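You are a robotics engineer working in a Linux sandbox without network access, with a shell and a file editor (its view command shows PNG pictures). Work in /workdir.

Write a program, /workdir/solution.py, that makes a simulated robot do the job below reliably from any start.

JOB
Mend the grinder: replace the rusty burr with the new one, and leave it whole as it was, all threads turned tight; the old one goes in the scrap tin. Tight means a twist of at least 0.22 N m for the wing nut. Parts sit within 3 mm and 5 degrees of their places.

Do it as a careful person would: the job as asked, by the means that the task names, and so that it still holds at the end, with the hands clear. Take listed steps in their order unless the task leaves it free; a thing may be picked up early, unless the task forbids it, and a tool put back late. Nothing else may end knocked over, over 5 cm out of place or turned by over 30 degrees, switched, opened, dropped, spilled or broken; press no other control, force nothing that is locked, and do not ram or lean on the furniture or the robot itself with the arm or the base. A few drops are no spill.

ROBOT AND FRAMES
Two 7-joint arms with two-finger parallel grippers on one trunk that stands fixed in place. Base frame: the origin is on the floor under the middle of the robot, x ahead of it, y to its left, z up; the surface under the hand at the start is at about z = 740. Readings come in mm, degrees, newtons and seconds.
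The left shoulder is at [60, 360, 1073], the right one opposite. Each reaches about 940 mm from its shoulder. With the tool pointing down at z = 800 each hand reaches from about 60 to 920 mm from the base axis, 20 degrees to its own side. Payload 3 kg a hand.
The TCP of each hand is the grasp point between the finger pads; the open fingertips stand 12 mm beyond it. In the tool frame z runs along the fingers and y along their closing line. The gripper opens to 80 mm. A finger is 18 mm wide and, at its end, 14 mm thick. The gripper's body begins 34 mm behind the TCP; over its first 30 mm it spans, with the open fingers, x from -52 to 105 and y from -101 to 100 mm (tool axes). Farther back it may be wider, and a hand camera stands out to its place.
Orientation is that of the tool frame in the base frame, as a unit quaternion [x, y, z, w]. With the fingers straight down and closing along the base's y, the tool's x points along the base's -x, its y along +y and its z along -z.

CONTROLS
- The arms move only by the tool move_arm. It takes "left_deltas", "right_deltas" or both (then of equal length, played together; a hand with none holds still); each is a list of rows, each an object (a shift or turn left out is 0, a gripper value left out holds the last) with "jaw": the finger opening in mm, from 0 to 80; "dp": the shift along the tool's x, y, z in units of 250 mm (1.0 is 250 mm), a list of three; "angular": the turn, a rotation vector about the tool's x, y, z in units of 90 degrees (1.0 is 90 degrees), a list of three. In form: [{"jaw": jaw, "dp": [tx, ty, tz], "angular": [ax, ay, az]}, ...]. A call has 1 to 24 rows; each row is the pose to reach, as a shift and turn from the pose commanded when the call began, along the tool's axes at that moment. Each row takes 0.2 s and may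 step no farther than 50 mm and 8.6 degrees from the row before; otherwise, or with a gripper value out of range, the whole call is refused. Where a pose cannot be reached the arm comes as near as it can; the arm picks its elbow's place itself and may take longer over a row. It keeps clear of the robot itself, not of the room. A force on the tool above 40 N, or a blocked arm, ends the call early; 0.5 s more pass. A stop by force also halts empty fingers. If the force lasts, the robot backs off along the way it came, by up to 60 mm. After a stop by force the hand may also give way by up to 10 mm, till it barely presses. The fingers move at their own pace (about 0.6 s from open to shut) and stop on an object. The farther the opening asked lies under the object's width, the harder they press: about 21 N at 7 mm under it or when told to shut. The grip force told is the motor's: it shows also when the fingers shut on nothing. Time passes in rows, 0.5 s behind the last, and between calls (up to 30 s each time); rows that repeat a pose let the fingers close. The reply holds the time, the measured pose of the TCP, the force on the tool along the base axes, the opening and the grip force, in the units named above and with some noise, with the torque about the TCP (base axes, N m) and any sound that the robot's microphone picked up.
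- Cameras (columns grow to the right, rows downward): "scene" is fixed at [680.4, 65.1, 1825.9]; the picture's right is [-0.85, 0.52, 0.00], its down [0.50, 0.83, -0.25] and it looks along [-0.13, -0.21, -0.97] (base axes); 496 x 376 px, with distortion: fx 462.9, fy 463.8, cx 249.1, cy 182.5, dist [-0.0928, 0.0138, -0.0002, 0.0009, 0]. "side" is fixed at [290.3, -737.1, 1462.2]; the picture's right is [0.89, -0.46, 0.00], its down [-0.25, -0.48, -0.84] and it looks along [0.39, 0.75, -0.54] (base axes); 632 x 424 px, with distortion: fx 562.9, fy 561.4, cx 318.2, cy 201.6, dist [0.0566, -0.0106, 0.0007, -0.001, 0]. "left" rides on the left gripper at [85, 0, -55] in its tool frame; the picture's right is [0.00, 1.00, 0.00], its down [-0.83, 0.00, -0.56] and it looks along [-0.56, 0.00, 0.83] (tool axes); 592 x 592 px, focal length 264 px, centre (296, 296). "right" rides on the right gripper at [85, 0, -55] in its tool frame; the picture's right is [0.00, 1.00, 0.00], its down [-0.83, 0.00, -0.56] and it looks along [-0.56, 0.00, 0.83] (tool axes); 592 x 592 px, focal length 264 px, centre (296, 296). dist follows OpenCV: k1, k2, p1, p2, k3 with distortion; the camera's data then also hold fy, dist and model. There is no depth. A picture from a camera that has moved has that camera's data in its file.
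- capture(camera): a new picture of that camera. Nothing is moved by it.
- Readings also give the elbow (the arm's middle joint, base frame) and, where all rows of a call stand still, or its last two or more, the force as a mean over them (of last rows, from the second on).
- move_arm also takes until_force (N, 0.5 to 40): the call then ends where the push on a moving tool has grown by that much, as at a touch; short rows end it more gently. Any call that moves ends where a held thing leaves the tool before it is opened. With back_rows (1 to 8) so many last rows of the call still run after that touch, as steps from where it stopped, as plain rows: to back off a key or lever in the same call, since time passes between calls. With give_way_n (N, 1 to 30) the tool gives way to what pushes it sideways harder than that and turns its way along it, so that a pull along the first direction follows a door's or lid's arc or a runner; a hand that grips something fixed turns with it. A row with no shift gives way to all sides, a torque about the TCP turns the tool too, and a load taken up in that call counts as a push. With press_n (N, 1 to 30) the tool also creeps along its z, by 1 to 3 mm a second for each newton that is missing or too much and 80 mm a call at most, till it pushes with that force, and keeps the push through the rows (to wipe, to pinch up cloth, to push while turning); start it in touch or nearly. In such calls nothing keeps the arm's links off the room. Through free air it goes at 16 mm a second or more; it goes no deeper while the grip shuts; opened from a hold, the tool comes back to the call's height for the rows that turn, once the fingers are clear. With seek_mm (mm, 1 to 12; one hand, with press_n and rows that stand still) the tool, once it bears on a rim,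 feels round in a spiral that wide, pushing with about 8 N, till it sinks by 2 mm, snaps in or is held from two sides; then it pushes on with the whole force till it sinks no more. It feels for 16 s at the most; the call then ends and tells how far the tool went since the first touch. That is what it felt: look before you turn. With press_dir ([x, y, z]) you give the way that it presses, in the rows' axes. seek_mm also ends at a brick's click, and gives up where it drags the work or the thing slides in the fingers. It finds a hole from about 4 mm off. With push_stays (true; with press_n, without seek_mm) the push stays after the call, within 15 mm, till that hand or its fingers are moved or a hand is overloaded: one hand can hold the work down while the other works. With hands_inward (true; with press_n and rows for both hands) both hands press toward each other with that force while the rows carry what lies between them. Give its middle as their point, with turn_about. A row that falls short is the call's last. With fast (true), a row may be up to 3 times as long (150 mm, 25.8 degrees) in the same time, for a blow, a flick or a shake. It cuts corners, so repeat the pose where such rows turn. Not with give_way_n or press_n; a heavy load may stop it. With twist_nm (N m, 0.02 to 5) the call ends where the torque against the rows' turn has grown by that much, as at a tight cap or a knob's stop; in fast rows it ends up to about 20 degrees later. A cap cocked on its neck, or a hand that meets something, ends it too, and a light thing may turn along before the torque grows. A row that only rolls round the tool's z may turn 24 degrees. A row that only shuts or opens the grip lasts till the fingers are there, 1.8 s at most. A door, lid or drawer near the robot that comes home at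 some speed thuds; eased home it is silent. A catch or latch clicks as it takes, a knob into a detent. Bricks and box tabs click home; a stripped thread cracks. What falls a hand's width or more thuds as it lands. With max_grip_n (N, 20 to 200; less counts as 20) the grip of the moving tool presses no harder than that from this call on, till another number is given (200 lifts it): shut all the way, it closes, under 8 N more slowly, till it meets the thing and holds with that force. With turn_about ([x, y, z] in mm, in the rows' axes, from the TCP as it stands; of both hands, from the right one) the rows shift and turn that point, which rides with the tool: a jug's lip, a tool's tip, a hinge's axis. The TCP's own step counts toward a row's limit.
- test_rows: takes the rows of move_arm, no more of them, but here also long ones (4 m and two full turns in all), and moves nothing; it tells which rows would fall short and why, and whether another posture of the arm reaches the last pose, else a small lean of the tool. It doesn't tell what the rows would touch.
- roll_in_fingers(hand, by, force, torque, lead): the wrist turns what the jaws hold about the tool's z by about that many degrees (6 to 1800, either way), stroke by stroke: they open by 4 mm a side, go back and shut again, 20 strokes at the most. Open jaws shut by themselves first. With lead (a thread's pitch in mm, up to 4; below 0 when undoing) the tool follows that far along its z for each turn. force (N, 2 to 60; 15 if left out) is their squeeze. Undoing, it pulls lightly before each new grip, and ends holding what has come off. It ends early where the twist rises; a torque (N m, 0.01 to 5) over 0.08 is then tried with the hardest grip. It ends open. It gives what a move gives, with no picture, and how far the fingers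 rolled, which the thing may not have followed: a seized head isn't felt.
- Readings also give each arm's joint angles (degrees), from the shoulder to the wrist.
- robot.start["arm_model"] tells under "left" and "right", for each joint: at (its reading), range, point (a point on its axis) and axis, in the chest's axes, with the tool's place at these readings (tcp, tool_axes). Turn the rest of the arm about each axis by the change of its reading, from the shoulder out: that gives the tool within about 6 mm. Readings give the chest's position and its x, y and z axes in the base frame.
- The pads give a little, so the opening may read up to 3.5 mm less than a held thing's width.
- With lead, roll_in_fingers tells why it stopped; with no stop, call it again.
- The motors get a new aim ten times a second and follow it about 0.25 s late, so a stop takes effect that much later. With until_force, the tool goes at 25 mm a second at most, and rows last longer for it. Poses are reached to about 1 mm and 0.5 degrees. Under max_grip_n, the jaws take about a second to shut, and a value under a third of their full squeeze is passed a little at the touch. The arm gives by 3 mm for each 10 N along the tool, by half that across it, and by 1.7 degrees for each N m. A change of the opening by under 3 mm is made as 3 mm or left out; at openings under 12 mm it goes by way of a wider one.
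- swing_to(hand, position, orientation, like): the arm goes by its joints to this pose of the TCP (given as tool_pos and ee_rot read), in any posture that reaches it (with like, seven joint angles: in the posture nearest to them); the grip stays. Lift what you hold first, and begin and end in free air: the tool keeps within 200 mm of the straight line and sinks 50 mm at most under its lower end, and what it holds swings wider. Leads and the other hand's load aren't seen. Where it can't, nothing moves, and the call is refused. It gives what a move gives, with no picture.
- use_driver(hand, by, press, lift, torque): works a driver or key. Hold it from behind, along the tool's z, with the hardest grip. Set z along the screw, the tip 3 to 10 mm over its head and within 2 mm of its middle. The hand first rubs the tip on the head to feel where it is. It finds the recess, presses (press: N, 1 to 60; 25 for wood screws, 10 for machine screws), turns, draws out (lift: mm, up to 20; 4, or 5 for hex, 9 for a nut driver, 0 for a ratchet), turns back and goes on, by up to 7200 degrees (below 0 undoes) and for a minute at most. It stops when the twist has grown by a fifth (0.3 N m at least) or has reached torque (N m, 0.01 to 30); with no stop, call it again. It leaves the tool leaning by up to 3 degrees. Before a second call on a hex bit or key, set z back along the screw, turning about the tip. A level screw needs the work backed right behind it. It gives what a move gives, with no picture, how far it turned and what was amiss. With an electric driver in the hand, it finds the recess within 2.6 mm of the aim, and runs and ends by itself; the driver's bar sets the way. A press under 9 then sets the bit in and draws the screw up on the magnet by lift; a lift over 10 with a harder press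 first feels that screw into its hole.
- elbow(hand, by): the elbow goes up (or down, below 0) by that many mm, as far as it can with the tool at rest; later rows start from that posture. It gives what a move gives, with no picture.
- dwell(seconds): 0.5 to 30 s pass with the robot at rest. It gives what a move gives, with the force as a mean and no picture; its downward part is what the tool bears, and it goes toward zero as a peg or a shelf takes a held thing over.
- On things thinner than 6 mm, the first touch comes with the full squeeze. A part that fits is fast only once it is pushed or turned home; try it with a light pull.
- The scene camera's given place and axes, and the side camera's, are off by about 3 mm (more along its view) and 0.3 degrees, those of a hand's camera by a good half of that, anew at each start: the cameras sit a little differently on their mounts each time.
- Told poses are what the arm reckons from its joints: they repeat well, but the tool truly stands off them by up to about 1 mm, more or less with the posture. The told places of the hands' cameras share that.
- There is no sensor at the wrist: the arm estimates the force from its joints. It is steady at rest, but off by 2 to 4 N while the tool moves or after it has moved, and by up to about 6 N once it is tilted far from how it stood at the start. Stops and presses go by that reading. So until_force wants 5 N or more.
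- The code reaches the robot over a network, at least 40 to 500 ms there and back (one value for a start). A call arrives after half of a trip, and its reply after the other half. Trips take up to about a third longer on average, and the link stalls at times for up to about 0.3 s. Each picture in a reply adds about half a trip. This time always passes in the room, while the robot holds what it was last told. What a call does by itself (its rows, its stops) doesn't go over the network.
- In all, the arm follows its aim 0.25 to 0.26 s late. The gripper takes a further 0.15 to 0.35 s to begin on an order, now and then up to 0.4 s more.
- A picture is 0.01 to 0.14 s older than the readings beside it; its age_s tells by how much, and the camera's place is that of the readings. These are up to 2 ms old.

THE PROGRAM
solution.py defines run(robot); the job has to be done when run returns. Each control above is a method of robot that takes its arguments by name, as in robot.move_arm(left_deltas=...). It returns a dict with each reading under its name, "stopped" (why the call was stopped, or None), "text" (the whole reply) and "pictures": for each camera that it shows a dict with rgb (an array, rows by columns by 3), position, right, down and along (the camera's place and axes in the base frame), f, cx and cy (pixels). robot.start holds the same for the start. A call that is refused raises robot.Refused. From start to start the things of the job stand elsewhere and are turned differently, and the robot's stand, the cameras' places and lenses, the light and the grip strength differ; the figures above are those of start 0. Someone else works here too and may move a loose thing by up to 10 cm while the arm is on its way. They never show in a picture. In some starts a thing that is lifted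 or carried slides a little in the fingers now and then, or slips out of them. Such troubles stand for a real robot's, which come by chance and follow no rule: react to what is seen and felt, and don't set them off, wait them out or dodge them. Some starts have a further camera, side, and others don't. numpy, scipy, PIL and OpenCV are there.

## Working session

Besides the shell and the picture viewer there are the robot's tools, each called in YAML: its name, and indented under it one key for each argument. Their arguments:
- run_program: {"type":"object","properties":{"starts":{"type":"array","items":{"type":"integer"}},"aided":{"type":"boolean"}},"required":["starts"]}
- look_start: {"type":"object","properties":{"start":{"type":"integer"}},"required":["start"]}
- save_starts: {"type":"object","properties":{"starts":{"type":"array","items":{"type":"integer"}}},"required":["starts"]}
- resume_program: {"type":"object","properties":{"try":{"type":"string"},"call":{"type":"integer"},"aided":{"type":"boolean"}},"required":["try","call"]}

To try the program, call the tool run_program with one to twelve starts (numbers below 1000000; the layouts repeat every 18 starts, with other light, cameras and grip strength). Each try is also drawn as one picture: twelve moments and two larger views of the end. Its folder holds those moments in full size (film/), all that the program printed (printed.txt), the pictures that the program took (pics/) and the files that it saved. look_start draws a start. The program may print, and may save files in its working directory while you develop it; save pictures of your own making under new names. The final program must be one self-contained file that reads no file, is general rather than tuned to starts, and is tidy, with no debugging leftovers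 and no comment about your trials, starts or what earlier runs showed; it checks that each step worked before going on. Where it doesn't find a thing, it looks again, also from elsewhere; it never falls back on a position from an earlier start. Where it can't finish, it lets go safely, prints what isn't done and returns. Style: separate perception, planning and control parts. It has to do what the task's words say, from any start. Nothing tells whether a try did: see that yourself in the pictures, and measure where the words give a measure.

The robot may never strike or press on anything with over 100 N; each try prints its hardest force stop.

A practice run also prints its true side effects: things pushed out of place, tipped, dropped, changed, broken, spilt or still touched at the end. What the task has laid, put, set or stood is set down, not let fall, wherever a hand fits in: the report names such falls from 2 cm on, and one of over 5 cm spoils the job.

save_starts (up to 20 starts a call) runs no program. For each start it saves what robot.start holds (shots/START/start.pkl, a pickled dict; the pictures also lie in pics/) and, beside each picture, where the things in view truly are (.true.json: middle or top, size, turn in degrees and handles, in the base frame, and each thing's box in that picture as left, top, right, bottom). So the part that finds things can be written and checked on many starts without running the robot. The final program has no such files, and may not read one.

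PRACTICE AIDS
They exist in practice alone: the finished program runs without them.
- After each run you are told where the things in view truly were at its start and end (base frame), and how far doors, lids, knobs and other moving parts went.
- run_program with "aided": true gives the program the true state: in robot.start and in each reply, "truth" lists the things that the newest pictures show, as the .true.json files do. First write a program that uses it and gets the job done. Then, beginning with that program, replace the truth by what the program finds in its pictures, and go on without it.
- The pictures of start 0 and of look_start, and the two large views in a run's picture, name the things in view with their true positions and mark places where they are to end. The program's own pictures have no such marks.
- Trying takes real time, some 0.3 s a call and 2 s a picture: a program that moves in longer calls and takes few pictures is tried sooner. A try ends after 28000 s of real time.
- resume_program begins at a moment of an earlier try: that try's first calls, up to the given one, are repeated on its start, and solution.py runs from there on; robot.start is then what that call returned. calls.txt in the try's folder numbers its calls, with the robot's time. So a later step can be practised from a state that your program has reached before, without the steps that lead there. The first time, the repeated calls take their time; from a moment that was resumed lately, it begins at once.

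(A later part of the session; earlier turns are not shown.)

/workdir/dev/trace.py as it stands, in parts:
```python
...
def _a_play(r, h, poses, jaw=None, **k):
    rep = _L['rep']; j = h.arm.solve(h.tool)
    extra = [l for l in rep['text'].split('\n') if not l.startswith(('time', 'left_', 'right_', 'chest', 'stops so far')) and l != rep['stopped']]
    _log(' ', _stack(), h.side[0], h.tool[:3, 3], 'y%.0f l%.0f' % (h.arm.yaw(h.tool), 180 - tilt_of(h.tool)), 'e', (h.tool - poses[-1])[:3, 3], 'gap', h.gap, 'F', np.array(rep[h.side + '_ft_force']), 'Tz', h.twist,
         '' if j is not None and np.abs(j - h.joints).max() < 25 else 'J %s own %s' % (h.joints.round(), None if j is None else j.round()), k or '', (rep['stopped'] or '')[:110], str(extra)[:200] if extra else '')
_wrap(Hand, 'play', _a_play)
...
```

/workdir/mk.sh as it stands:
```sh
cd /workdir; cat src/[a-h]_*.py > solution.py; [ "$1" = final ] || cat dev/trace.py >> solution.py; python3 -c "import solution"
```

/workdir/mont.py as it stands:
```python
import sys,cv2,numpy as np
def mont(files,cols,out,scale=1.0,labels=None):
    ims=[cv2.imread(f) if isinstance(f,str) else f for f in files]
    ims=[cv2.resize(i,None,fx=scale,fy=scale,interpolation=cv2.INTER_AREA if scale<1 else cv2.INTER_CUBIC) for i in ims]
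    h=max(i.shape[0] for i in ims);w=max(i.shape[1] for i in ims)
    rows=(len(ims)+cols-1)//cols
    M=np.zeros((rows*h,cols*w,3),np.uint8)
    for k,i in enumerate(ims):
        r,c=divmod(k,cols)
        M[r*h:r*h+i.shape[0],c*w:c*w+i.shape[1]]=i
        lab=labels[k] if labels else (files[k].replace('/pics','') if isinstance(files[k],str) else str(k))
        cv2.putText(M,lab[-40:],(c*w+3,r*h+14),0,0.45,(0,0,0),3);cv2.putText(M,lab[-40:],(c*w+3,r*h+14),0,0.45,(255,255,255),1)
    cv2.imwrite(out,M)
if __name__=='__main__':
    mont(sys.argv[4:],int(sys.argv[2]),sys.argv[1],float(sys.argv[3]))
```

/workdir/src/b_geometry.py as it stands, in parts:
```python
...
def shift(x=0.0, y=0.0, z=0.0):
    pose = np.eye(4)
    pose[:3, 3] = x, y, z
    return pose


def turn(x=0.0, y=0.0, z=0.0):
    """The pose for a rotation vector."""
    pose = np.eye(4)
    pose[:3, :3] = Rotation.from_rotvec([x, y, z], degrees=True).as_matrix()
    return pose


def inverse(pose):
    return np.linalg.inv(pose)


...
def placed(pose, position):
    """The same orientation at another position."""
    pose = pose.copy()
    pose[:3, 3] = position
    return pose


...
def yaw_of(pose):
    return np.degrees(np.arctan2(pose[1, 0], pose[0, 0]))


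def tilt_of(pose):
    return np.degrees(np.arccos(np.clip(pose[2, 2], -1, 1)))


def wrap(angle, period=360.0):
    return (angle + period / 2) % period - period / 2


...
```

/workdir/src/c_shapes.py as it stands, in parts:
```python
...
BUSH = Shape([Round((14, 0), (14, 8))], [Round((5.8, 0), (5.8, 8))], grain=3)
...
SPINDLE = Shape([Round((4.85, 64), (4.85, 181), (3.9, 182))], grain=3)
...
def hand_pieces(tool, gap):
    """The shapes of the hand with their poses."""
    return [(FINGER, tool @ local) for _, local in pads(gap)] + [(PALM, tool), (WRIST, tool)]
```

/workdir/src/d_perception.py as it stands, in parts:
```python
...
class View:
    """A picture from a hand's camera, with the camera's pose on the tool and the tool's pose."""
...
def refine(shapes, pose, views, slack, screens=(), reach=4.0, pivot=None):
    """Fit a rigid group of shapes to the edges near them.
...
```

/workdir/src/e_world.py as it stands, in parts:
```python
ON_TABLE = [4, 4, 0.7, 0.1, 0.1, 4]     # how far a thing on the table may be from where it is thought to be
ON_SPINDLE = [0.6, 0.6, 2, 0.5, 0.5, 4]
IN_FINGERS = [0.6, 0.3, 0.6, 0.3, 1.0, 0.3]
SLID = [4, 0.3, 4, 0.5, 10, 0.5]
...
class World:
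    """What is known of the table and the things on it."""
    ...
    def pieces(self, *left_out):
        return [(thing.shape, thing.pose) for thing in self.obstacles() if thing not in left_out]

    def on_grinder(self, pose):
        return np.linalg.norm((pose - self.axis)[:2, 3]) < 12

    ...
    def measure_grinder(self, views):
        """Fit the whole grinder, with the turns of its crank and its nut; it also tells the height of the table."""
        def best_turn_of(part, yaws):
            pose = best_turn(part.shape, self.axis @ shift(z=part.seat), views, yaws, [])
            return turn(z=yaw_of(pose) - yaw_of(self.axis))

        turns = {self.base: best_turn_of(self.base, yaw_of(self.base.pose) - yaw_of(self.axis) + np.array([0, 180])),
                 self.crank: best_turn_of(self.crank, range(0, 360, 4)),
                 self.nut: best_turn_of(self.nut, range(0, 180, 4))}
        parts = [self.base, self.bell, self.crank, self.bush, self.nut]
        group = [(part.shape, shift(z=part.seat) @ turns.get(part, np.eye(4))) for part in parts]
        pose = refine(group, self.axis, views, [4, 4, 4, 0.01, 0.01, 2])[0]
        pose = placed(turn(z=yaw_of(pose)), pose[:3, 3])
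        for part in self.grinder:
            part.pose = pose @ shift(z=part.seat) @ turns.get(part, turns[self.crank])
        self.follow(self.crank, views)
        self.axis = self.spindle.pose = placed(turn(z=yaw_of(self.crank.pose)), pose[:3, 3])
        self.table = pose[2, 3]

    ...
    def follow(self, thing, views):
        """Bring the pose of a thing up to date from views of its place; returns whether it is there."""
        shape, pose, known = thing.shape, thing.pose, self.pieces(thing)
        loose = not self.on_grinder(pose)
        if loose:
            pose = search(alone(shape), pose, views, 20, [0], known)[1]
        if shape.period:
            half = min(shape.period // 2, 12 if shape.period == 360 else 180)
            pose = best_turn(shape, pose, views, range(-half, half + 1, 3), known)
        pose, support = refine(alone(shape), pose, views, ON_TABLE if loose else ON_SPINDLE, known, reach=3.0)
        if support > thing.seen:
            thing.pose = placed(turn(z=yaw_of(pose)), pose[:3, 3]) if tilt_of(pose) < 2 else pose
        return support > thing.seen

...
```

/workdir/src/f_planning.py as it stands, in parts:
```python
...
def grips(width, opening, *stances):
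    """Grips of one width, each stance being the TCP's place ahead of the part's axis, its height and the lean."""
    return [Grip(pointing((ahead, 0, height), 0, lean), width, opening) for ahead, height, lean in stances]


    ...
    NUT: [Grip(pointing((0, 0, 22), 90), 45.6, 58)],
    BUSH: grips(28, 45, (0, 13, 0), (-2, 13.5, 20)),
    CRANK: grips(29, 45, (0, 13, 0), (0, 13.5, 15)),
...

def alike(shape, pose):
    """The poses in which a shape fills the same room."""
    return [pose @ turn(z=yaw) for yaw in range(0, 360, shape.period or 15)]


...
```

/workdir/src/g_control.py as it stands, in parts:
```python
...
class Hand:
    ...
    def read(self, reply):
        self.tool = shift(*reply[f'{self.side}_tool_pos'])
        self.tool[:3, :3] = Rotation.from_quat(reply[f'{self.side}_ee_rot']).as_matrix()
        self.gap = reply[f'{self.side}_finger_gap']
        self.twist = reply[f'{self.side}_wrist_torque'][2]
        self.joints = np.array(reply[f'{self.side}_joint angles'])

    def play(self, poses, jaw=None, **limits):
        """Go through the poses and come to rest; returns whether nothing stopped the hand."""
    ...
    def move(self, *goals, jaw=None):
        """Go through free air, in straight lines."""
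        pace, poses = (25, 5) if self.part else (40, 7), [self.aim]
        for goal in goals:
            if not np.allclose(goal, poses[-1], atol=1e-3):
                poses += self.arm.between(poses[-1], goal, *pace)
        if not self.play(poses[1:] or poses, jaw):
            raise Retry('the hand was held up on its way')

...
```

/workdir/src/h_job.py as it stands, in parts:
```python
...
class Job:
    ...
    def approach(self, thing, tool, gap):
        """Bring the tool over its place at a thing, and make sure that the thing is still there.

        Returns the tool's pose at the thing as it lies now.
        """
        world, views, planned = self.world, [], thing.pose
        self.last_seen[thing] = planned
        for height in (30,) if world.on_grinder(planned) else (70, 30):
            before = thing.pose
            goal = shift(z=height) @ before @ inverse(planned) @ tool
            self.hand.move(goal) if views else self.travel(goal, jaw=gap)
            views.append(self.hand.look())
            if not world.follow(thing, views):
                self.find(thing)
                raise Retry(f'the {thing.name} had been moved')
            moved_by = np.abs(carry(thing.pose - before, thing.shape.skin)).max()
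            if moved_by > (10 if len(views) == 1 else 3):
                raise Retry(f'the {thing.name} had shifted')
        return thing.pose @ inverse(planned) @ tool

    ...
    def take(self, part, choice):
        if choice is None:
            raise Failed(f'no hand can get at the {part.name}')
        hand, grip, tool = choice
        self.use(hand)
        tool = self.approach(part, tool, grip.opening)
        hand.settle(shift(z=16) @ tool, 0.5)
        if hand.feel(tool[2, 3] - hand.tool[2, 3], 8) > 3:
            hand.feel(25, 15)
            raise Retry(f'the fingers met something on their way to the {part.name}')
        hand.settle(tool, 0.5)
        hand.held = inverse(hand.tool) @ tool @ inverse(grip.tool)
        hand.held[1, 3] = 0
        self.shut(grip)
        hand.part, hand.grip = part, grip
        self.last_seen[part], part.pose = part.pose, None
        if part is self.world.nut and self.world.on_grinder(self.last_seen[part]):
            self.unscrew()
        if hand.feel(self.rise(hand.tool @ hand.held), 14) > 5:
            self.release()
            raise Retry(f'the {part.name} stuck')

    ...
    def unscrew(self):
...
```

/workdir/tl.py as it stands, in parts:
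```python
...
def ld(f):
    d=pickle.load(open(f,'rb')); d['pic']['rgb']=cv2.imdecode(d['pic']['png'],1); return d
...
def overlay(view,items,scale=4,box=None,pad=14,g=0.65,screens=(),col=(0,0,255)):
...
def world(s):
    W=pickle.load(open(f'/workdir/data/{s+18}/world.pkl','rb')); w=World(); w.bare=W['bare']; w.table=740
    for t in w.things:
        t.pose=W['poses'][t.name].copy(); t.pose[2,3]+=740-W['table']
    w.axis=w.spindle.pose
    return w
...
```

```bash
cd /workdir; cut -c1-210 runs/014_start0/log.txt | awk 'NR<32 || NR>66'
```

```text
c0 0s STEP find the things
c1 1s   survey.rest.travel l [ 663.7  153.  1184.2] y0 l0 e [-0.1  0.1  0.1] gap 80.0 F [ 0.1 -0.1  0.2] Tz 0.0    ["left joints allow a turn about the tool's z of: [230.0, -100.0]"]
c2 5s   survey.rest.travel l [ 459.8  540.2 1112.7] y0 l0 e [-0.3  0.  -0.3] gap 80.0 F [ 0.9 -0.7  0.2] Tz 0.05    ["left joints allow a turn about the tool's z of: [230.0, -150.0]"]
c3 6s   survey.travel r [ 573.7 -362.5 1206.7] y0 l0 e [-0.1 -0.1  0. ] gap 80.0 F [ 0.9 -0.6  1. ] Tz 0.2    ["right joints allow a turn about the tool's z of: [120.0, -210.0]"]
c4 7s   survey.travel r [ 520.2 -329.7 1120.1] y0 l0 e [0.2 0.3 0.1] gap 80.0 F [0.6 0.5 1.2] Tz 0.05    ["right joints allow a turn about the tool's z of: [120.0, -220.0]"]
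c5 7s   LOOK 1
c6 9s   survey.travel r [ 520.3 -329.8 1120.2] y0 l0 e [0.3 0.2 0.2] gap 80.0 F [0.8 0.4 1.2] Tz 0.05    ["right joints allow a turn about the tool's z of: [120.0, -220.0]"]
c7 11s   survey.travel r [ 520.4  -79.7 1120.2] y0 l0 e [0.4 0.3 0.2] gap 20.0 F [ 1.2 -1.2  0.3] Tz 0.12    ["right joints allow a turn about the tool's z of: [80.0, -240.0]"]
c8 11s   LOOK 2
c9 13s   survey.travel r [ 520.3  -80.  1120.3] y0 l0 e [0.3 0.  0.3] gap 20.0 F [ 1.1 -1.2  0.3] Tz 0.12    ["right joints allow a turn about the tool's z of: [80.0, -240.0]"]
c10 15s   survey.travel r [ 500.2  120.7 1120.4] y-0 l0 e [0.2 0.7 0.4] gap 79.4 F [ 1.8 -0.1  0.2] Tz 0.03 J [25. 19. 26. 88. -8. 75. 53.] own [47. 17.  0. 88.  0. 75. 48.]   ["right joints allow a turn about 
c11 15s   LOOK 3
c11 15s   SPOT grinder [0.37, 0.56, 0.55] [ 670.8 -189.5  740.1] y-90.1 t0.1 
c11 15s   FOLLOW crank True 0.73 [ 670.6 -189.8  892.3] y-90.4 t0.0 err [0.4 0.4 0.8] tyaw -90 ttilt 1
c11 15s   AXIS [ 670.8 -189.6  740.2] y-90.4 t0.0 err [0.8 0.4 0.1] tyaw -90 ttilt 0
c11 15s   SPOT scrap tin [0.73, 0.39, 0.4] [599.  130.4 739.3] y122.6 t0.0 
c11 15s   SPOT new burr [0.76, 0.19, 0.14] [617.3 -81.2 740. ] y0.0 t0.0 err [0.3 0.8 0.5] tyaw 121 ttilt 0
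c11 15s STEP measure the grinder
c12 29s   measure.travel r [ 500.3  120.4 1120.4] y-0 l0 e [0.3 0.4 0.4] gap 79.4 F [1.8 0.1 0.2] Tz 0.03 J [25. 19. 26. 88. -8. 75. 53.] own [47. 17.  0. 88.  0. 75. 48.]   ["right joints allow a turn about th
c13 32s   measure.travel r [ 670.8 -189.8  963.7] y-60 l0 e [ 0.  -0.2  0.5] gap 79.4 F [1.1 0.9 1.3] Tz 0.09    ["right joints allow a turn about the tool's z of: [40.0, -320.0]"]
c14 32s   LOOK 4
c15 34s   measure.travel r [ 670.6 -189.9  975.9] y-60 l0 e [-0.2 -0.3 -0.3] gap 79.4 F [ 0.   0.6 -1.4] Tz 0.05    ["right joints allow a turn about the tool's z of: [40.0, -320.0]"]
c16 38s   measure.travel r [ 670.9 -189.6  963.3] y30 l0 e [ 0.1 -0.   0.1] gap 79.4 F [ 0.2 -0.2  1. ] Tz -0.05    ["right joints allow a turn about the tool's z of: [130.0, -230.0]"]
c17 38s   LOOK 5
c18 39s   measure.travel r [ 670.9 -189.6  963.4] y30 l0 e [ 0.1 -0.   0.2] gap 79.4 F [ 0.2 -0.2  0.9] Tz -0.06    ["right joints allow a turn about the tool's z of: [130.0, -230.0]"]
c19 43s   measure.travel r [ 670.8 -189.4  963.1] y120 l0 e [ 0.   0.2 -0.1] gap 79.4 F [1.2 0.7 2.6] Tz 0.0 J [-14.  25.  33. 106. -16.  54. -94.] own [  16.   21.    0.  106.    0.   53. -104.]   ["right join
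c20 43s   LOOK 6
c20 43s   FOLLOW crank True 0.69 [ 670.5 -189.9  892.8] y-90.0 t0.0 err [0.5 0.3 1.3] tyaw -90 ttilt 1
c20 43s   AXIS [ 670.5 -189.8  740.4] y-90.0 t0.0 err [0.5 0.2 0.3] tyaw -90 ttilt 0
c20 43s   FOLLOW wing nut True 0.72 [ 670.4 -189.8  913.4] y-89.7 t0.0 err [0.4 0.2 0.3] tyaw -90 ttilt 0
c20 43s STEP take off the wing nut
c55 131s   take.unscrew.shut r [ 670.6 -189.6  942.1] y37 l0 e [-0.1  0.1  0.3] gap 45.4 F [-0.1  0.   1.4] Tz -0.04    ["right joints allow a turn about the tool's z of: [140.0, -220.0]"]
c56 134s   fetch.take.unscrew r [ 670.3 -190.   942.6] y217 l0 e [-0.4 -0.3  0.1] gap 45.4 F [-5.3 -1.5  0.7] Tz -0.03 J [ -28.   33.   49.  106.  -30.   55. -182.] own [  16.   23.   -0.  107.    0.   50. -201
c57 135s   take.unscrew.nut_is_free r [ 670.2 -190.   942.6] y217 l0 e [-0.5 -0.3 -2.9] gap 45.4 F [-1.4 -1.6 -6.8] Tz -0.03 J [ -28.   33.   49.  106.  -30.   55. -182.] own [  16.   23.    0.  107.    0.   50
c58 136s   take.unscrew.nut_is_free r [ 670.2 -190.   942.6] y216 l0 e [-0.5 -0.3  0.1] gap 45.4 F [-3.4 -2.7  0.3] Tz -0.03 J [ -28.   33.   49.  106.  -30.   55. -182.] own [  16.   23.    0.  107.    0.   50
c59 140s   fetch.take.unscrew r [ 670.9 -189.8  943.2] y36 l0 e [ 0.2 -0.1  0.7] gap 58.4 F [ 0.6  0.  -0.2] Tz 0.09    ["right joints allow a turn about the tool's z of: [140.0, -220.0]"]
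c60 142s   take.unscrew.shut r [ 670.7 -189.5  943.2] y36 l0 e [-0.   0.2  0.7] gap 45.4 F [ 0.9 -0.2 -0.2] Tz 0.05    ["right joints allow a turn about the tool's z of: [140.0, -220.0]"]
c61 144s   fetch.take.unscrew r [ 670.  -190.3  943.8] y217 l0 e [-0.7 -0.6  0.5] gap 45.4 F [-3.9 -1.3  0.7] Tz 0.05 J [ -28.   32.   49.  106.  -29.   56. -183.] own [  16.   23.   -0.  107.   -0.   50. -201.
c62 146s   take.unscrew.nut_is_free r [ 670.  -190.3  943.8] y217 l0 e [-0.7 -0.6 -2.5] gap 45.4 F [-0.6 -1.5 -7.4] Tz 0.06 J [ -27.   32.   48.  106.  -29.   56. -183.] own [  16.   23.   -0.  107.   -0.   50.
c63 147s   take.unscrew.nut_is_free r [ 670.  -190.3  943.8] y217 l0 e [-0.7 -0.6  0.5] gap 45.4 F [-2.5 -2.9  0. ] Tz 0.02 J [ -27.   32.   48.  106.  -29.   56. -182.] own [  16.   23.   -0.  107.   -0.   50.
c64 150s   fetch.take.unscrew r [ 671.4 -189.8  944.4] y36 l0 e [ 0.7 -0.1  1.1] gap 58.4 F [ 0.7 -0.4  1.2] Tz -0.03    ["right joints allow a turn about the tool's z of: [140.0, -220.0]"]
c65 152s   take.unscrew.shut r [ 671.  -189.3  944.3] y36 l0 e [0.3 0.4 1. ] gap 45.4 F [ 0.8 -0.7  0.5] Tz -0.02    ["right joints allow a turn about the tool's z of: [140.0, -220.0]"]
c66 155s   fetch.take.unscrew r [ 669.9 -190.2  944.8] y217 l0 e [-0.8 -0.5  0.8] gap 45.4 F [-4.  -0.2  1. ] Tz 0.01 J [ -27.   32.   48.  106.  -29.   55. -183.] own [  16.   22.   -0.  107.    0.   50. -201.
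c67 156s   take.unscrew.nut_is_free r [ 669.9 -190.2  944.8] y217 l0 e [-0.8 -0.5 -2.2] gap 45.4 F [-1.8  0.7 -5.2] Tz 0.01 J [ -27.   32.   48.  106.  -28.   55. -183.] own [  16.   22.    0.  107.    0.   50.
c68 158s   take.unscrew.nut_is_free r [ 669.9 -190.2  944.8] y217 l0 e [-0.8 -0.5  0.8] gap 45.4 F [-3.8 -0.3  1.2] Tz 0.02 J [ -27.   32.   48.  106.  -28.   55. -184.] own [  16.   22.    0.  107.    0.   50.
c69 161s   fetch.take.unscrew r [ 670.8 -189.4  945.1] y36 l0 e [0.1 0.3 1.1] gap 58.4 F [-0.8  0.1  0.2] Tz 0.05    ["right joints allow a turn about the tool's z of: [140.0, -220.0]"]
c70 163s   take.unscrew.shut r [ 670.7 -189.4  945.1] y36 l0 e [-0.   0.3  1.1] gap 45.4 F [-0.8  0.3  0.5] Tz 0.05    ["right joints allow a turn about the tool's z of: [140.0, -220.0]"]
c71 166s   fetch.take.unscrew r [ 670.4 -189.9  945.4] y217 l0 e [-0.3 -0.2  0.6] gap 45.4 F [-3.5 -0.4  1. ] Tz 0.1 J [ -27.   32.   48.  106.  -28.   56. -184.] own [  15.   23.    0.  107.    0.   51. -201.]
c72 167s   take.unscrew.nut_is_free r [ 670.9 -188.8  948.1] y217 l0 e [0.2 0.9 0.3] gap 45.4 F [ 1.2  1.2 -0.3] Tz -0.03 J [ -27.   32.   48.  105.  -28.   56. -184.] own [  16.   22.    0.  107.    0.   51. -
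c73 169s   park.fetch.take r [ 671.2 -190.   956.9] y217 l0 e [ 0.5 -0.3  0.6] gap 45.4 F [ 2.6  1.3 -1.8] Tz 0.06 J [ -27.   31.   48.  105.  -27.   57. -184.] own [  15.   22.    0.  106.    0.   52. -201.] {
c74 171s   park.lay.travel r [ 670.5 -189.9 1008. ] y217 l0 e [-0.2 -0.2  0.3] gap 45.4 F [-0.1 -0.5 -1.6] Tz -0.05 J [ -29.   27.   51.  103.  -23.   62. -186.] own [  16.   18.    0.  104.    0.   58. -201.] 
c77 184s   park.lay.travel r [ 669.5 -419.8  792.8] y0 l0 e [-0.2  0.3  0.2] gap 45.4 F [ 0.6 -1.7  1.4] Tz 0.11    ["right joints allow a turn about the tool's z of: [160.0, -240.0]"]
c78 184s   LOOK 8
c78 184s   HELD wing nut [0.5, 0.55] [-0.5  0.3  2. ] [ 0.8 -1.  -0.5] err [ 2.2  0.3 -0.3] tyaw 93 ttilt 0
c79 186s   park.lay r [ 669.5 -420.5  772.5] y-0 l1 e [-0.1 -0.2  0.1] gap 45.4 F [-0.1 -0.1 -0.1] Tz -0.04    ["right joints allow a turn about the tool's z of: [160.0, -240.0]"]
c80 188s   park.lay r [ 669.3 -420.7  764. ] y-0 l1 e [-0.3 -0.4  5.6] gap 45.4 F [0.4 0.3 0.8] Tz 0.02  {'until_force': 6.0} stopped in row 11 (right hand): the force on the tool changed by as much as was aske
c81 190s   park.lay.release r [ 669.3 -420.7  764. ] y-0 l1 e [0. 0. 0.] gap 58.4 F [0.5 0.4 0.7] Tz 0.03    ["right joints allow a turn about the tool's z of: [160.0, -240.0]"]
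c82 192s   park.lay.release r [ 669.9 -420.2  798.4] y-0 l1 e [ 0.6  0.5 -0.6] gap 58.4 F [ 0.7  0.9 -2. ] Tz -0.03  {'until_force': 15}  ["right joints allow a turn about the tool's z of: [160.0, -240.0]"]
c83 192s   LOOK 9
c83 192s   FOLLOW wing nut True 0.67 [ 669.  -420.1  740. ] y-88.0 t0.0 err [ 1.  -0.1 -0.1] tyaw 92 ttilt 0
c83 192s STEP take off the bush
c84 196s   take.approach.travel r [ 668.6 -420.2  977. ] y-0 l1 e [-0.7  0.5 -0.2] gap 58.4 F [ 1.7 -1.5  0.1] Tz -0.07    ["right joints allow a turn about the tool's z of: [120.0, -240.0]"]
c85 199s   take.approach.travel r [ 670.4 -189.2  947.3] y60 l0 e [-0.1  0.6 -1.1] gap 45.4 F [0.4 0.2 2. ] Tz -0.06 J [-10.  25.  29. 107. -15.  52. -34.] own [ 16.  22.  -0. 107.  -0.  51. -44.]   ["right joi
c86 199s   LOOK 10
c86 199s   FOLLOW bush True 0.57 [ 669.5 -189.6  906.1] y-90.0 t0.0 err [0.5 0.4 0.1] tyaw -90 ttilt 5
c87 200s   park.fetch.take r [ 669.2 -189.5  934.7] y60 l0 e [-0.3  0.1 -0.4] gap 45.4 F [1.1 0.7 1. ] Tz -0.06 J [-10.  26.  28. 107. -16.  50. -34.] own [ 16.  23.  -0. 108.  -0.  49. -44.]   ["right joints a
c88 203s   park.fetch.take r [ 669.8 -189.8  918.9] y60 l0 e [ 0.3 -0.2 -0.7] gap 45.4 F [1.4 1.  2.9] Tz -0.07 J [-10.  28.  28. 108. -17.  49. -33.] own [ 16.  25.  -0. 108.  -0.  47. -44.] {'until_force': 8}
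c89 204s   park.fetch.take r [ 669.9 -189.8  918.9] y60 l0 e [ 0.4 -0.2 -0.2] gap 45.4 F [1.6 1.  2.9] Tz -0.06 J [-10.  28.  28. 108. -17.  49. -33.] own [ 16.  25.  -0. 108.  -0.  47. -44.]   ["right joints a
c90 206s   fetch.take.shut r [ 670.  -189.4  918.8] y60 l0 e [ 0.5  0.2 -0.3] gap 27.2 F [ 0.3 -1.8  2.1] Tz -0.14 J [-10.  28.  28. 108. -17.  49. -34.] own [ 16.  25.  -0. 108.  -0.  47. -44.]   ["right joint
c91 208s   park.fetch.take r [ 669.4 -189.5  946.8] y60 l0 e [-0.1  0.1 -0.7] gap 27.2 F [0.8 0.2 0.2] Tz -0.07 J [-10.  25.  28. 107. -15.  52. -35.] own [ 16.  22.  -0. 107.  -0.  50. -44.] {'until_force': 14
c92 211s   park.lay.travel r [ 669.4 -189.4  957.4] y60 l0 e [-0.1  0.2 -0.8] gap 27.2 F [ 0.2  0.6 -0.3] Tz -0.05 J [-11.  24.  29. 106. -14.  53. -35.] own [ 16.  21.  -0. 107.  -0.  52. -44.]   ["right joint
c93 215s   park.lay.travel r [530.5   0.4 782.1] y75 l0 e [ 0.5  0.4 -1.1] gap 27.2 F [ 0.5 -0.7  0.4] Tz -0.09 J [ 10.  39.  26. 115. -31.  33. -17.] own [ 38.  35.  -0. 117.  -0.  29. -37.]   ["right joints a
c94 215s   LOOK 11
c94 215s   HELD bush [0.62, 0.63] [-0.4  0.1 -1. ] [-0.  -1.8 -0.3] err [0.7 0.1 0.1] tyaw -79 ttilt 2
c95 217s   park.lay r [530.3  -0.3 759.6] y75 l2 e [ 0.4  0.1 -0.9] gap 27.2 F [1.  0.8 1.9] Tz 0.02 J [ 12.  42.  24. 113. -33.  33. -15.] own [ 38.  38.  -1. 115.  -2.  28. -36.]   ["right joints allow a turn
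c96 219s   park.lay r [530.2  -0.  753.2] y75 l2 e [0.3 0.4 6.7] gap 27.2 F [1.1 0.2 3.3] Tz 0.06 J [ 13.  42.  24. 113. -33.  32. -15.] own [ 38.  39.  -1. 115.  -2.  28. -36.] {'until_force': 6.0} stopped in 
c97 221s   park.lay.release r [530.2  -0.  753.2] y75 l2 e [0. 0. 0.] gap 45.2 F [0.9 0.1 3.3] Tz 0.04 J [ 13.  42.  24. 113. -33.  32. -15.] own [ 38.  39.  -1. 115.  -2.  28. -36.]   ["right joints allow a tu
c98 223s   park.lay.release r [530.2  -0.1 788. ] y75 l2 e [ 0.  -0.1 -0.2] gap 45.2 F [ 0.8  1.1 -2.4] Tz -0.01 J [ 11.  38.  26. 115. -30.  35. -17.] own [ 38.  34.  -1. 116.  -2.  31. -36.] {'until_force': 1
c99 223s   LOOK 12
c99 223s   FOLLOW bush True 0.6 [530.1   0.3 740.8] y75.1 t0.0 err [0.1 0.3 0.8] tyaw -79 ttilt 0
c99 223s STEP take off the crank
c100 226s   take.approach.travel r [530.8   0.9 957.2] y75 l2 e [0.6 0.9 0.4] gap 45.2 F [0.9 0.3 1.5] Tz -0.05 J [  4.  19.  36. 114. -16.  52. -26.] own [ 38.  16.  -0. 115.  -2.  51. -36.]   ["right joints a
c102 232s   take.approach.travel r [ 670.5 -189.4  936. ] y-90 l0 e [-0.   0.5  0.2] gap 45.2 F [0.9 1.  0. ] Tz 0.06    ["right joints allow a turn about the tool's z of: [10.0, -350.0]"]
c103 232s   LOOK 13
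c103 232s   FOLLOW crank False 0.16 [ 670.5 -189.9  892.8] y-90.0 t0.0 err [21.5 -4.7  2.3] tyaw -126 ttilt 5
c104 234s   approach.find.travel r [ 670.5 -189.4  936.1] y-90 l0 e [-0.   0.5  0.3] gap 45.2 F [0.9 1.  0. ] Tz 0.06    ["right joints allow a turn about the tool's z of: [10.0, -350.0]"]
c105 238s   approach.find.travel r [ 580.5 -189.3  980.6] y-0 l0 e [-0.   0.6  0.2] gap 80.0 F [2.3 1.  0.5] Tz -0.07    ["right joints allow a turn about the tool's z of: [100.0, -230.0]"]
c106 238s   LOOK 14
c106 238s   FOLLOW crank False 0.22 [ 670.5 -189.9  892.8] y-90.0 t0.0 err [21.5 -4.7  2.3] tyaw -126 ttilt 5
c106 238s   SPOT crank [0.41, 0.32, 0.24] [975.2 268.2 740.4] y91.7 t0.0 err [ 325.2  519.  -150.1] tyaw -126 ttilt 5
c106 238s TROUBLE the crank had been moved
c106 238s STEP take off the crank
c106 238s TROUBLE no hand can get at the crank
c107 241s   withdraw.rest.travel r [ 580.6 -189.3  980.6] y-0 l0 e [0.1 0.6 0.2] gap 80.0 F [2.2 1.1 0.5] Tz -0.08    ["right joints allow a turn about the tool's z of: [100.0, -230.0]"]
c108 244s   withdraw.rest.travel r [ 459.5 -538.6 1114.9] y0 l0 e [-0.6  1.2  1.9] gap 80.0 F [ 1.1 -0.1  0.2] Tz -0.14    ["right joints allow a turn about the tool's z of: [150.0, -230.0]"]
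c108 244s END cpu 27
```

```bash
cd /workdir; sed -i "s/'left_', 'right_', 'chest', 'stops so far'/'left', 'right', 'chest', 'stops so far'/; s/np.abs(j - h.joints).max() < 25/np.abs(j - h.joints).max() < 65/; s/(rep\['stopped'\] or '')\[:110\]/(rep['stopped'] or '').replace('the force on the tool changed by as much as was asked','FORCE').replace('(right hand): ','')[11:100]/" dev/trace.py
cat >> tl.py <<'E'
def rundir(r): return r if '/' in r else sorted(glob.glob(f'/workdir/runs/*{r}'))[-1]
def V(r,n):
    d=ld(f'{rundir(r)}/v{n:03d}.pkl'); w=World(); w.axis=d['axis']; w.table=d['table']
    for t in w.things: t.pose=d['poses'][t.name]
    part=[t for t in w.things if t.name==d['part']]
    v=View(d['pic'],d['mount'],d['tool'],hand_pieces(d['tool'],d['gap'])[:3]+[(t.shape,d['tool']@d['held']) for t in part]); v.d=d; v.w=w; v.part=part[0] if part else None
    return v
E
cat > sv.py <<'E'
# sv.py run n n n ... [-o overlay] [-s scale] [-f full]
from tl import *
a=sys.argv[2:]; ov='-o' in a; full='-f' in a; sc=float(a[a.index('-s')+1]) if '-s' in a else 0.9
ns=[]
for x in a:
    if x.startswith('-'): break
    ns+=range(int(x.split('-')[0]),int(x.split('-')[-1])+1)
ims=[];lab=[]
for n in ns:
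    v=V(sys.argv[1],n); box=(0,0,592,592) if full else (116,130,476,500)
    items=v.w.pieces()+v.screens[3:] if ov else [(BUSH,shift(z=-5000))]
    v.screens=v.screens[:3]
    ims.append(overlay(v,items,sc,box=box,g=0.8)); lab.append(f"{n} {v.d['tag']}")
mont(ims,min(len(ims),int(1500/ims[0].shape[1])),'v/a.png',1,lab)
E
python3 - <<'E'
from tl import *
for n in range(6,15):
    v=V('014_start0',n); print(n,[(t['name'][-6:],t['yaw'],t['tilt']) for t in v.d['truth'] if 'centre' in t and t['name'][-4:] in('rank','bush','nner')])
E
python3 sv.py 014_start0 7-14
```

```text
6 [('runner', -90.0, 0), (' crank', -90.0, 1), ('s bush', -90.0, 0)]
7 [('runner', -90.0, 0), (' crank', -90.0, 1), ('s bush', -90.0, 0)]
8 [('runner', -90.0, 0), (' crank', -90.0, 5), ('s bush', -90.0, 5)]
9 [('runner', -90.0, 0), (' crank', -90.0, 5), ('s bush', -90.0, 5)]
10 [('runner', -90.0, 0), (' crank', -90.0, 5), ('s bush', -90.0, 5)]
11 [('runner', -126.0, 0), (' crank', -126.0, 5), ('s bush', -79.0, 2)]
12 [('runner', -126.0, 0), (' crank', -126.0, 5), ('s bush', -79.0, 0)]
13 [('runner', -126.0, 0), (' crank', -126.0, 5), ('s bush', -79.0, 0)]
14 [('runner', -126.0, 0), (' crank', -126.0, 5), ('s bush', -79.0, 0)]
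```

View /workdir/v/a.png

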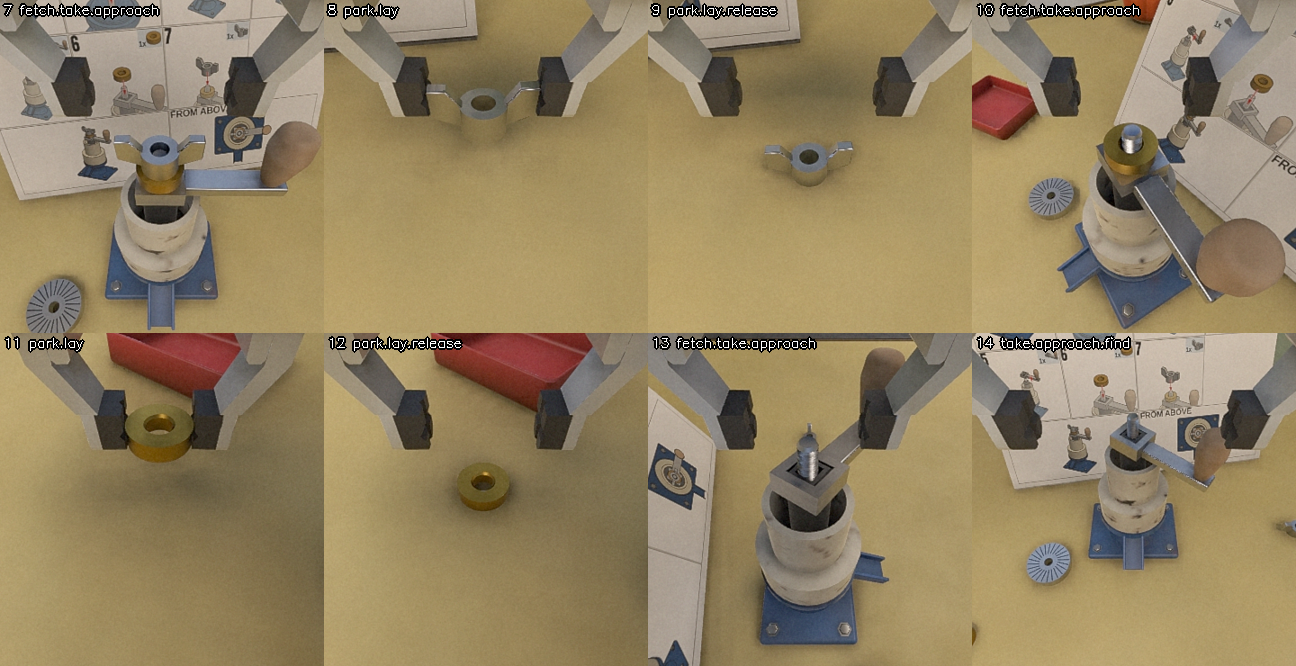

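```bash
cd /workdir; cat > ed.py <<'E'
import glob
def sub(old,new,count=1):
    hits=[f for f in sorted(glob.glob('/workdir/src/*.py')) if old in open(f).read()]
    assert len(hits)==1,(len(hits),old[:80])
    s=open(hits[0]).read(); assert count!=1 or s.count(old)==1,('many',old[:80])
    open(hits[0],'w').write(s.replace(old,new))
def span(a,b,new):
    hits=[f for f in sorted(glob.glob('/workdir/src/*.py')) if a in open(f).read()]
    assert len(hits)==1,(len(hits),a)
    s=open(hits[0]).read(); i=s.index(a); j=s.index(b,i+1) if b else len(s)
    open(hits[0],'w').write(s[:i]+new+s[j:])
E
python3 - <<'E'
from ed import *
sub('''def alike(shape, pose):
    """The poses in which a shape fills the same room."""
    return [pose @ turn(z=yaw) for yaw in range(0, 360, shape.period or 15)]''','''def alike(shape, pose):
    """The poses in which a shape fills the same room. The bush is held square to the crank's hub, on which it lies."""
    return [pose @ turn(z=yaw) for yaw in range(0, 360, 90 if shape is BUSH else shape.period or 15)]''')
sub("BUSH: grips(28, 45, (0, 13, 0), (-2, 13.5, 20)),","BUSH: grips(28, 45, (0, 13.3, 0), (-2, 14.5, 20)),")
sub("ON_SPINDLE = [0.6, 0.6, 2, 0.5, 0.5, 4]","ON_SPINDLE = [0.6, 0.6, 2, 2, 2, 4]")
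sub("IN_FINGERS = [0.6, 0.3, 0.6, 0.3, 1.0, 0.3]","IN_FINGERS = [1.0, 0.3, 0.25, 0.3, 1.0, 0.3]")
sub('''            half = min(shape.period // 2, 12 if shape.period == 360 else 180)
''','''            half = 12 if loose and thing is self.crank else shape.period // 2
''')
sub('''        if not self.play(poses[1:] or poses, jaw):
''','''        if (poses[1:] or jaw) and not self.play(poses[1:] or poses, jaw):
''')
sub('''            self.unscrew()
''','''            self.unscrew()
        elif self.world.on_grinder(self.last_seen[part]):
            hand.move(upright(hand.tool @ hand.held) @ inverse(hand.held))
''')
sub('''def wrap(angle''','''def upright(pose):
    return placed(turn(z=yaw_of(pose)), pose[:3, 3])


def wrap(angle''')
sub("placed(turn(z=yaw_of(pose)), pose[:3, 3]) if tilt_of(pose) < 2 else pose","upright(pose) if tilt_of(pose) < 2 else pose")
sub('''        pose = refine(group, self.axis, views, [4, 4, 4, 0.01, 0.01, 2])[0]
        pose = placed(turn(z=yaw_of(pose)), pose[:3, 3])
''','''        pose = upright(refine(group, self.axis, views, [4, 4, 4, 0.01, 0.01, 2])[0])
''')
sub('''        self.last_seen[thing] = planned
''','''        self.last_seen[thing] = planned
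''')
sub("if moved_by > (10 if len(views) == 1 else 3):","if moved_by > (12 if len(views) == 1 else 3):")
E
sh mk.sh; cat > lg.sh <<'E'
# lg.sh run [from call] [to call]: summary lines only, or all lines in a range
f=$(ls -d /workdir/runs/*$1 | tail -1)/log.txt
if [ -z "$2" ]; then grep -E "FOLLOW|HELD|SPINDLE|TROUBLE|SPOT|AXIS|Error|File|END|LOOK" $f | awk '/LOOK/{l=$4;next}{print "L" l,$0}' | sed 's/  */ /g' | cut -c1-150; else awk -v a=$2 -v b=$3 '{c=substr($1,2)+0} c>=a&&c<=b' $f | sed 's/  */ /g' | cut -c1-200; fi
E
```

```text
(no output)
```

run_program:
  starts: [0,1]
  aided: true

```text
start 0: the program ran to its end; ended at 191 s after 75 calls; force stops 0; side effects: none; picture: runs/015_start0/film.png
truly, at the start (base frame, mm): burr middle [617.0, -82.0, 746.0], turned 121.0 degrees; grinder runner middle [670.0, -190.0, 861.0], turned -90.0 degrees; grinder bell middle [670.0, -190.0, 841.0], turned -90.0 degrees; grinder crank middle [670.0, -223.0, 916.0], turned -90.0 degrees; brass bush middle [670.0, -190.0, 909.0], turned -90.0 degrees; wing nut middle [670.0, -190.0, 924.0], turned -90.0 degrees; scrap tin top [597.0, 129.0, 744.0], turned -57.0 degrees; scrap tin middle [597.0, 129.0, 752.0], turned -57.0 degrees
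truly, at the end (base frame, mm): burr middle [617.0, -82.0, 746.0], turned 121.0 degrees; grinder runner middle [670.0, -190.0, 861.0], turned -90.0 degrees; grinder bell middle [670.0, -190.0, 841.0], turned -90.0 degrees; grinder crank middle [670.0, -224.0, 915.0], turned -89.0 degrees; brass bush middle [669.0, -189.0, 909.0], turned -89.0 degrees; wing nut middle [664.0, -325.0, 751.0], turned -68.0 degrees; scrap tin top [597.0, 129.0, 744.0], turned -57.0 degrees; folded teal t-shirt middle [522.0, 705.0, 771.0], turned -89.0 degrees; folded teal t-shirt middle [525.0, 709.0, 750.0], turned -91.0 degrees
take off the wing nut: the wing nut slipped out of the fingers
Stopped: no hand can get at the wing nut. Not done: take off the wing nut; take off the bush; take off the crank; take off the bell; take off the runner; put the rusty burr in the tin; fit the new burr; fit the runner; fit the bell; fit the crank; fit the bush; start the wing nut; tighten the wing nut.

start 1: the program ran to its end; ended at 815 s after 369 calls; force stops 0; side effects: none; picture: runs/015_start1/film.png
truly, at the start (base frame, mm): burr middle [673.0, -58.0, 746.0], turned -116.0 degrees; grinder runner middle [720.0, -190.0, 861.0], turned -90.0 degrees; grinder bell middle [720.0, -190.0, 841.0], turned -90.0 degrees; grinder crank middle [720.0, -223.0, 916.0], turned -90.0 degrees; brass bush middle [720.0, -190.0, 909.0], turned -90.0 degrees; wing nut middle [720.0, -190.0, 924.0], turned -90.0 degrees; scrap tin top [660.0, 109.0, 744.0], turned -93.0 degrees
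truly, at the end (base frame, mm): burr middle [720.0, -189.0, 811.0], turned -147.0 degrees; grinder runner middle [721.0, -190.0, 861.0], turned -90.0 degrees; grinder bell middle [415.0, -21.0, 777.0], turned -9.0 degrees; grinder crank middle [731.0, -572.0, 764.0], turned -90.0 degrees; brass bush middle [630.0, -400.0, 744.0], turned -179.0 degrees; wing nut middle [549.0, -39.0, 751.0], turned 93.0 degrees; rusty burr middle [659.0, 111.0, 750.0], turned -48.0 degrees; scrap tin top [659.0, 109.0, 744.0], turned -93.0 degrees; folded teal t-shirt middle [572.0, 705.0, 771.0], turned -89.0 degrees; folded teal t-shirt middle [575.0, 710.0, 750.0], turned -91.0 degrees
fit the bell: the bell slipped out of the fingers
fit the bell: the bell is not to be found
fit the bell: the bell is not to be found
fit the bell: the bell is not to be found
fit the bell: the bell is not to be found
fit the bell: the bell is not to be found
Stopped: could not fit the bell. Not done: fit the bell; fit the crank; fit the bush; start the wing nut; tighten the wing nut.
```

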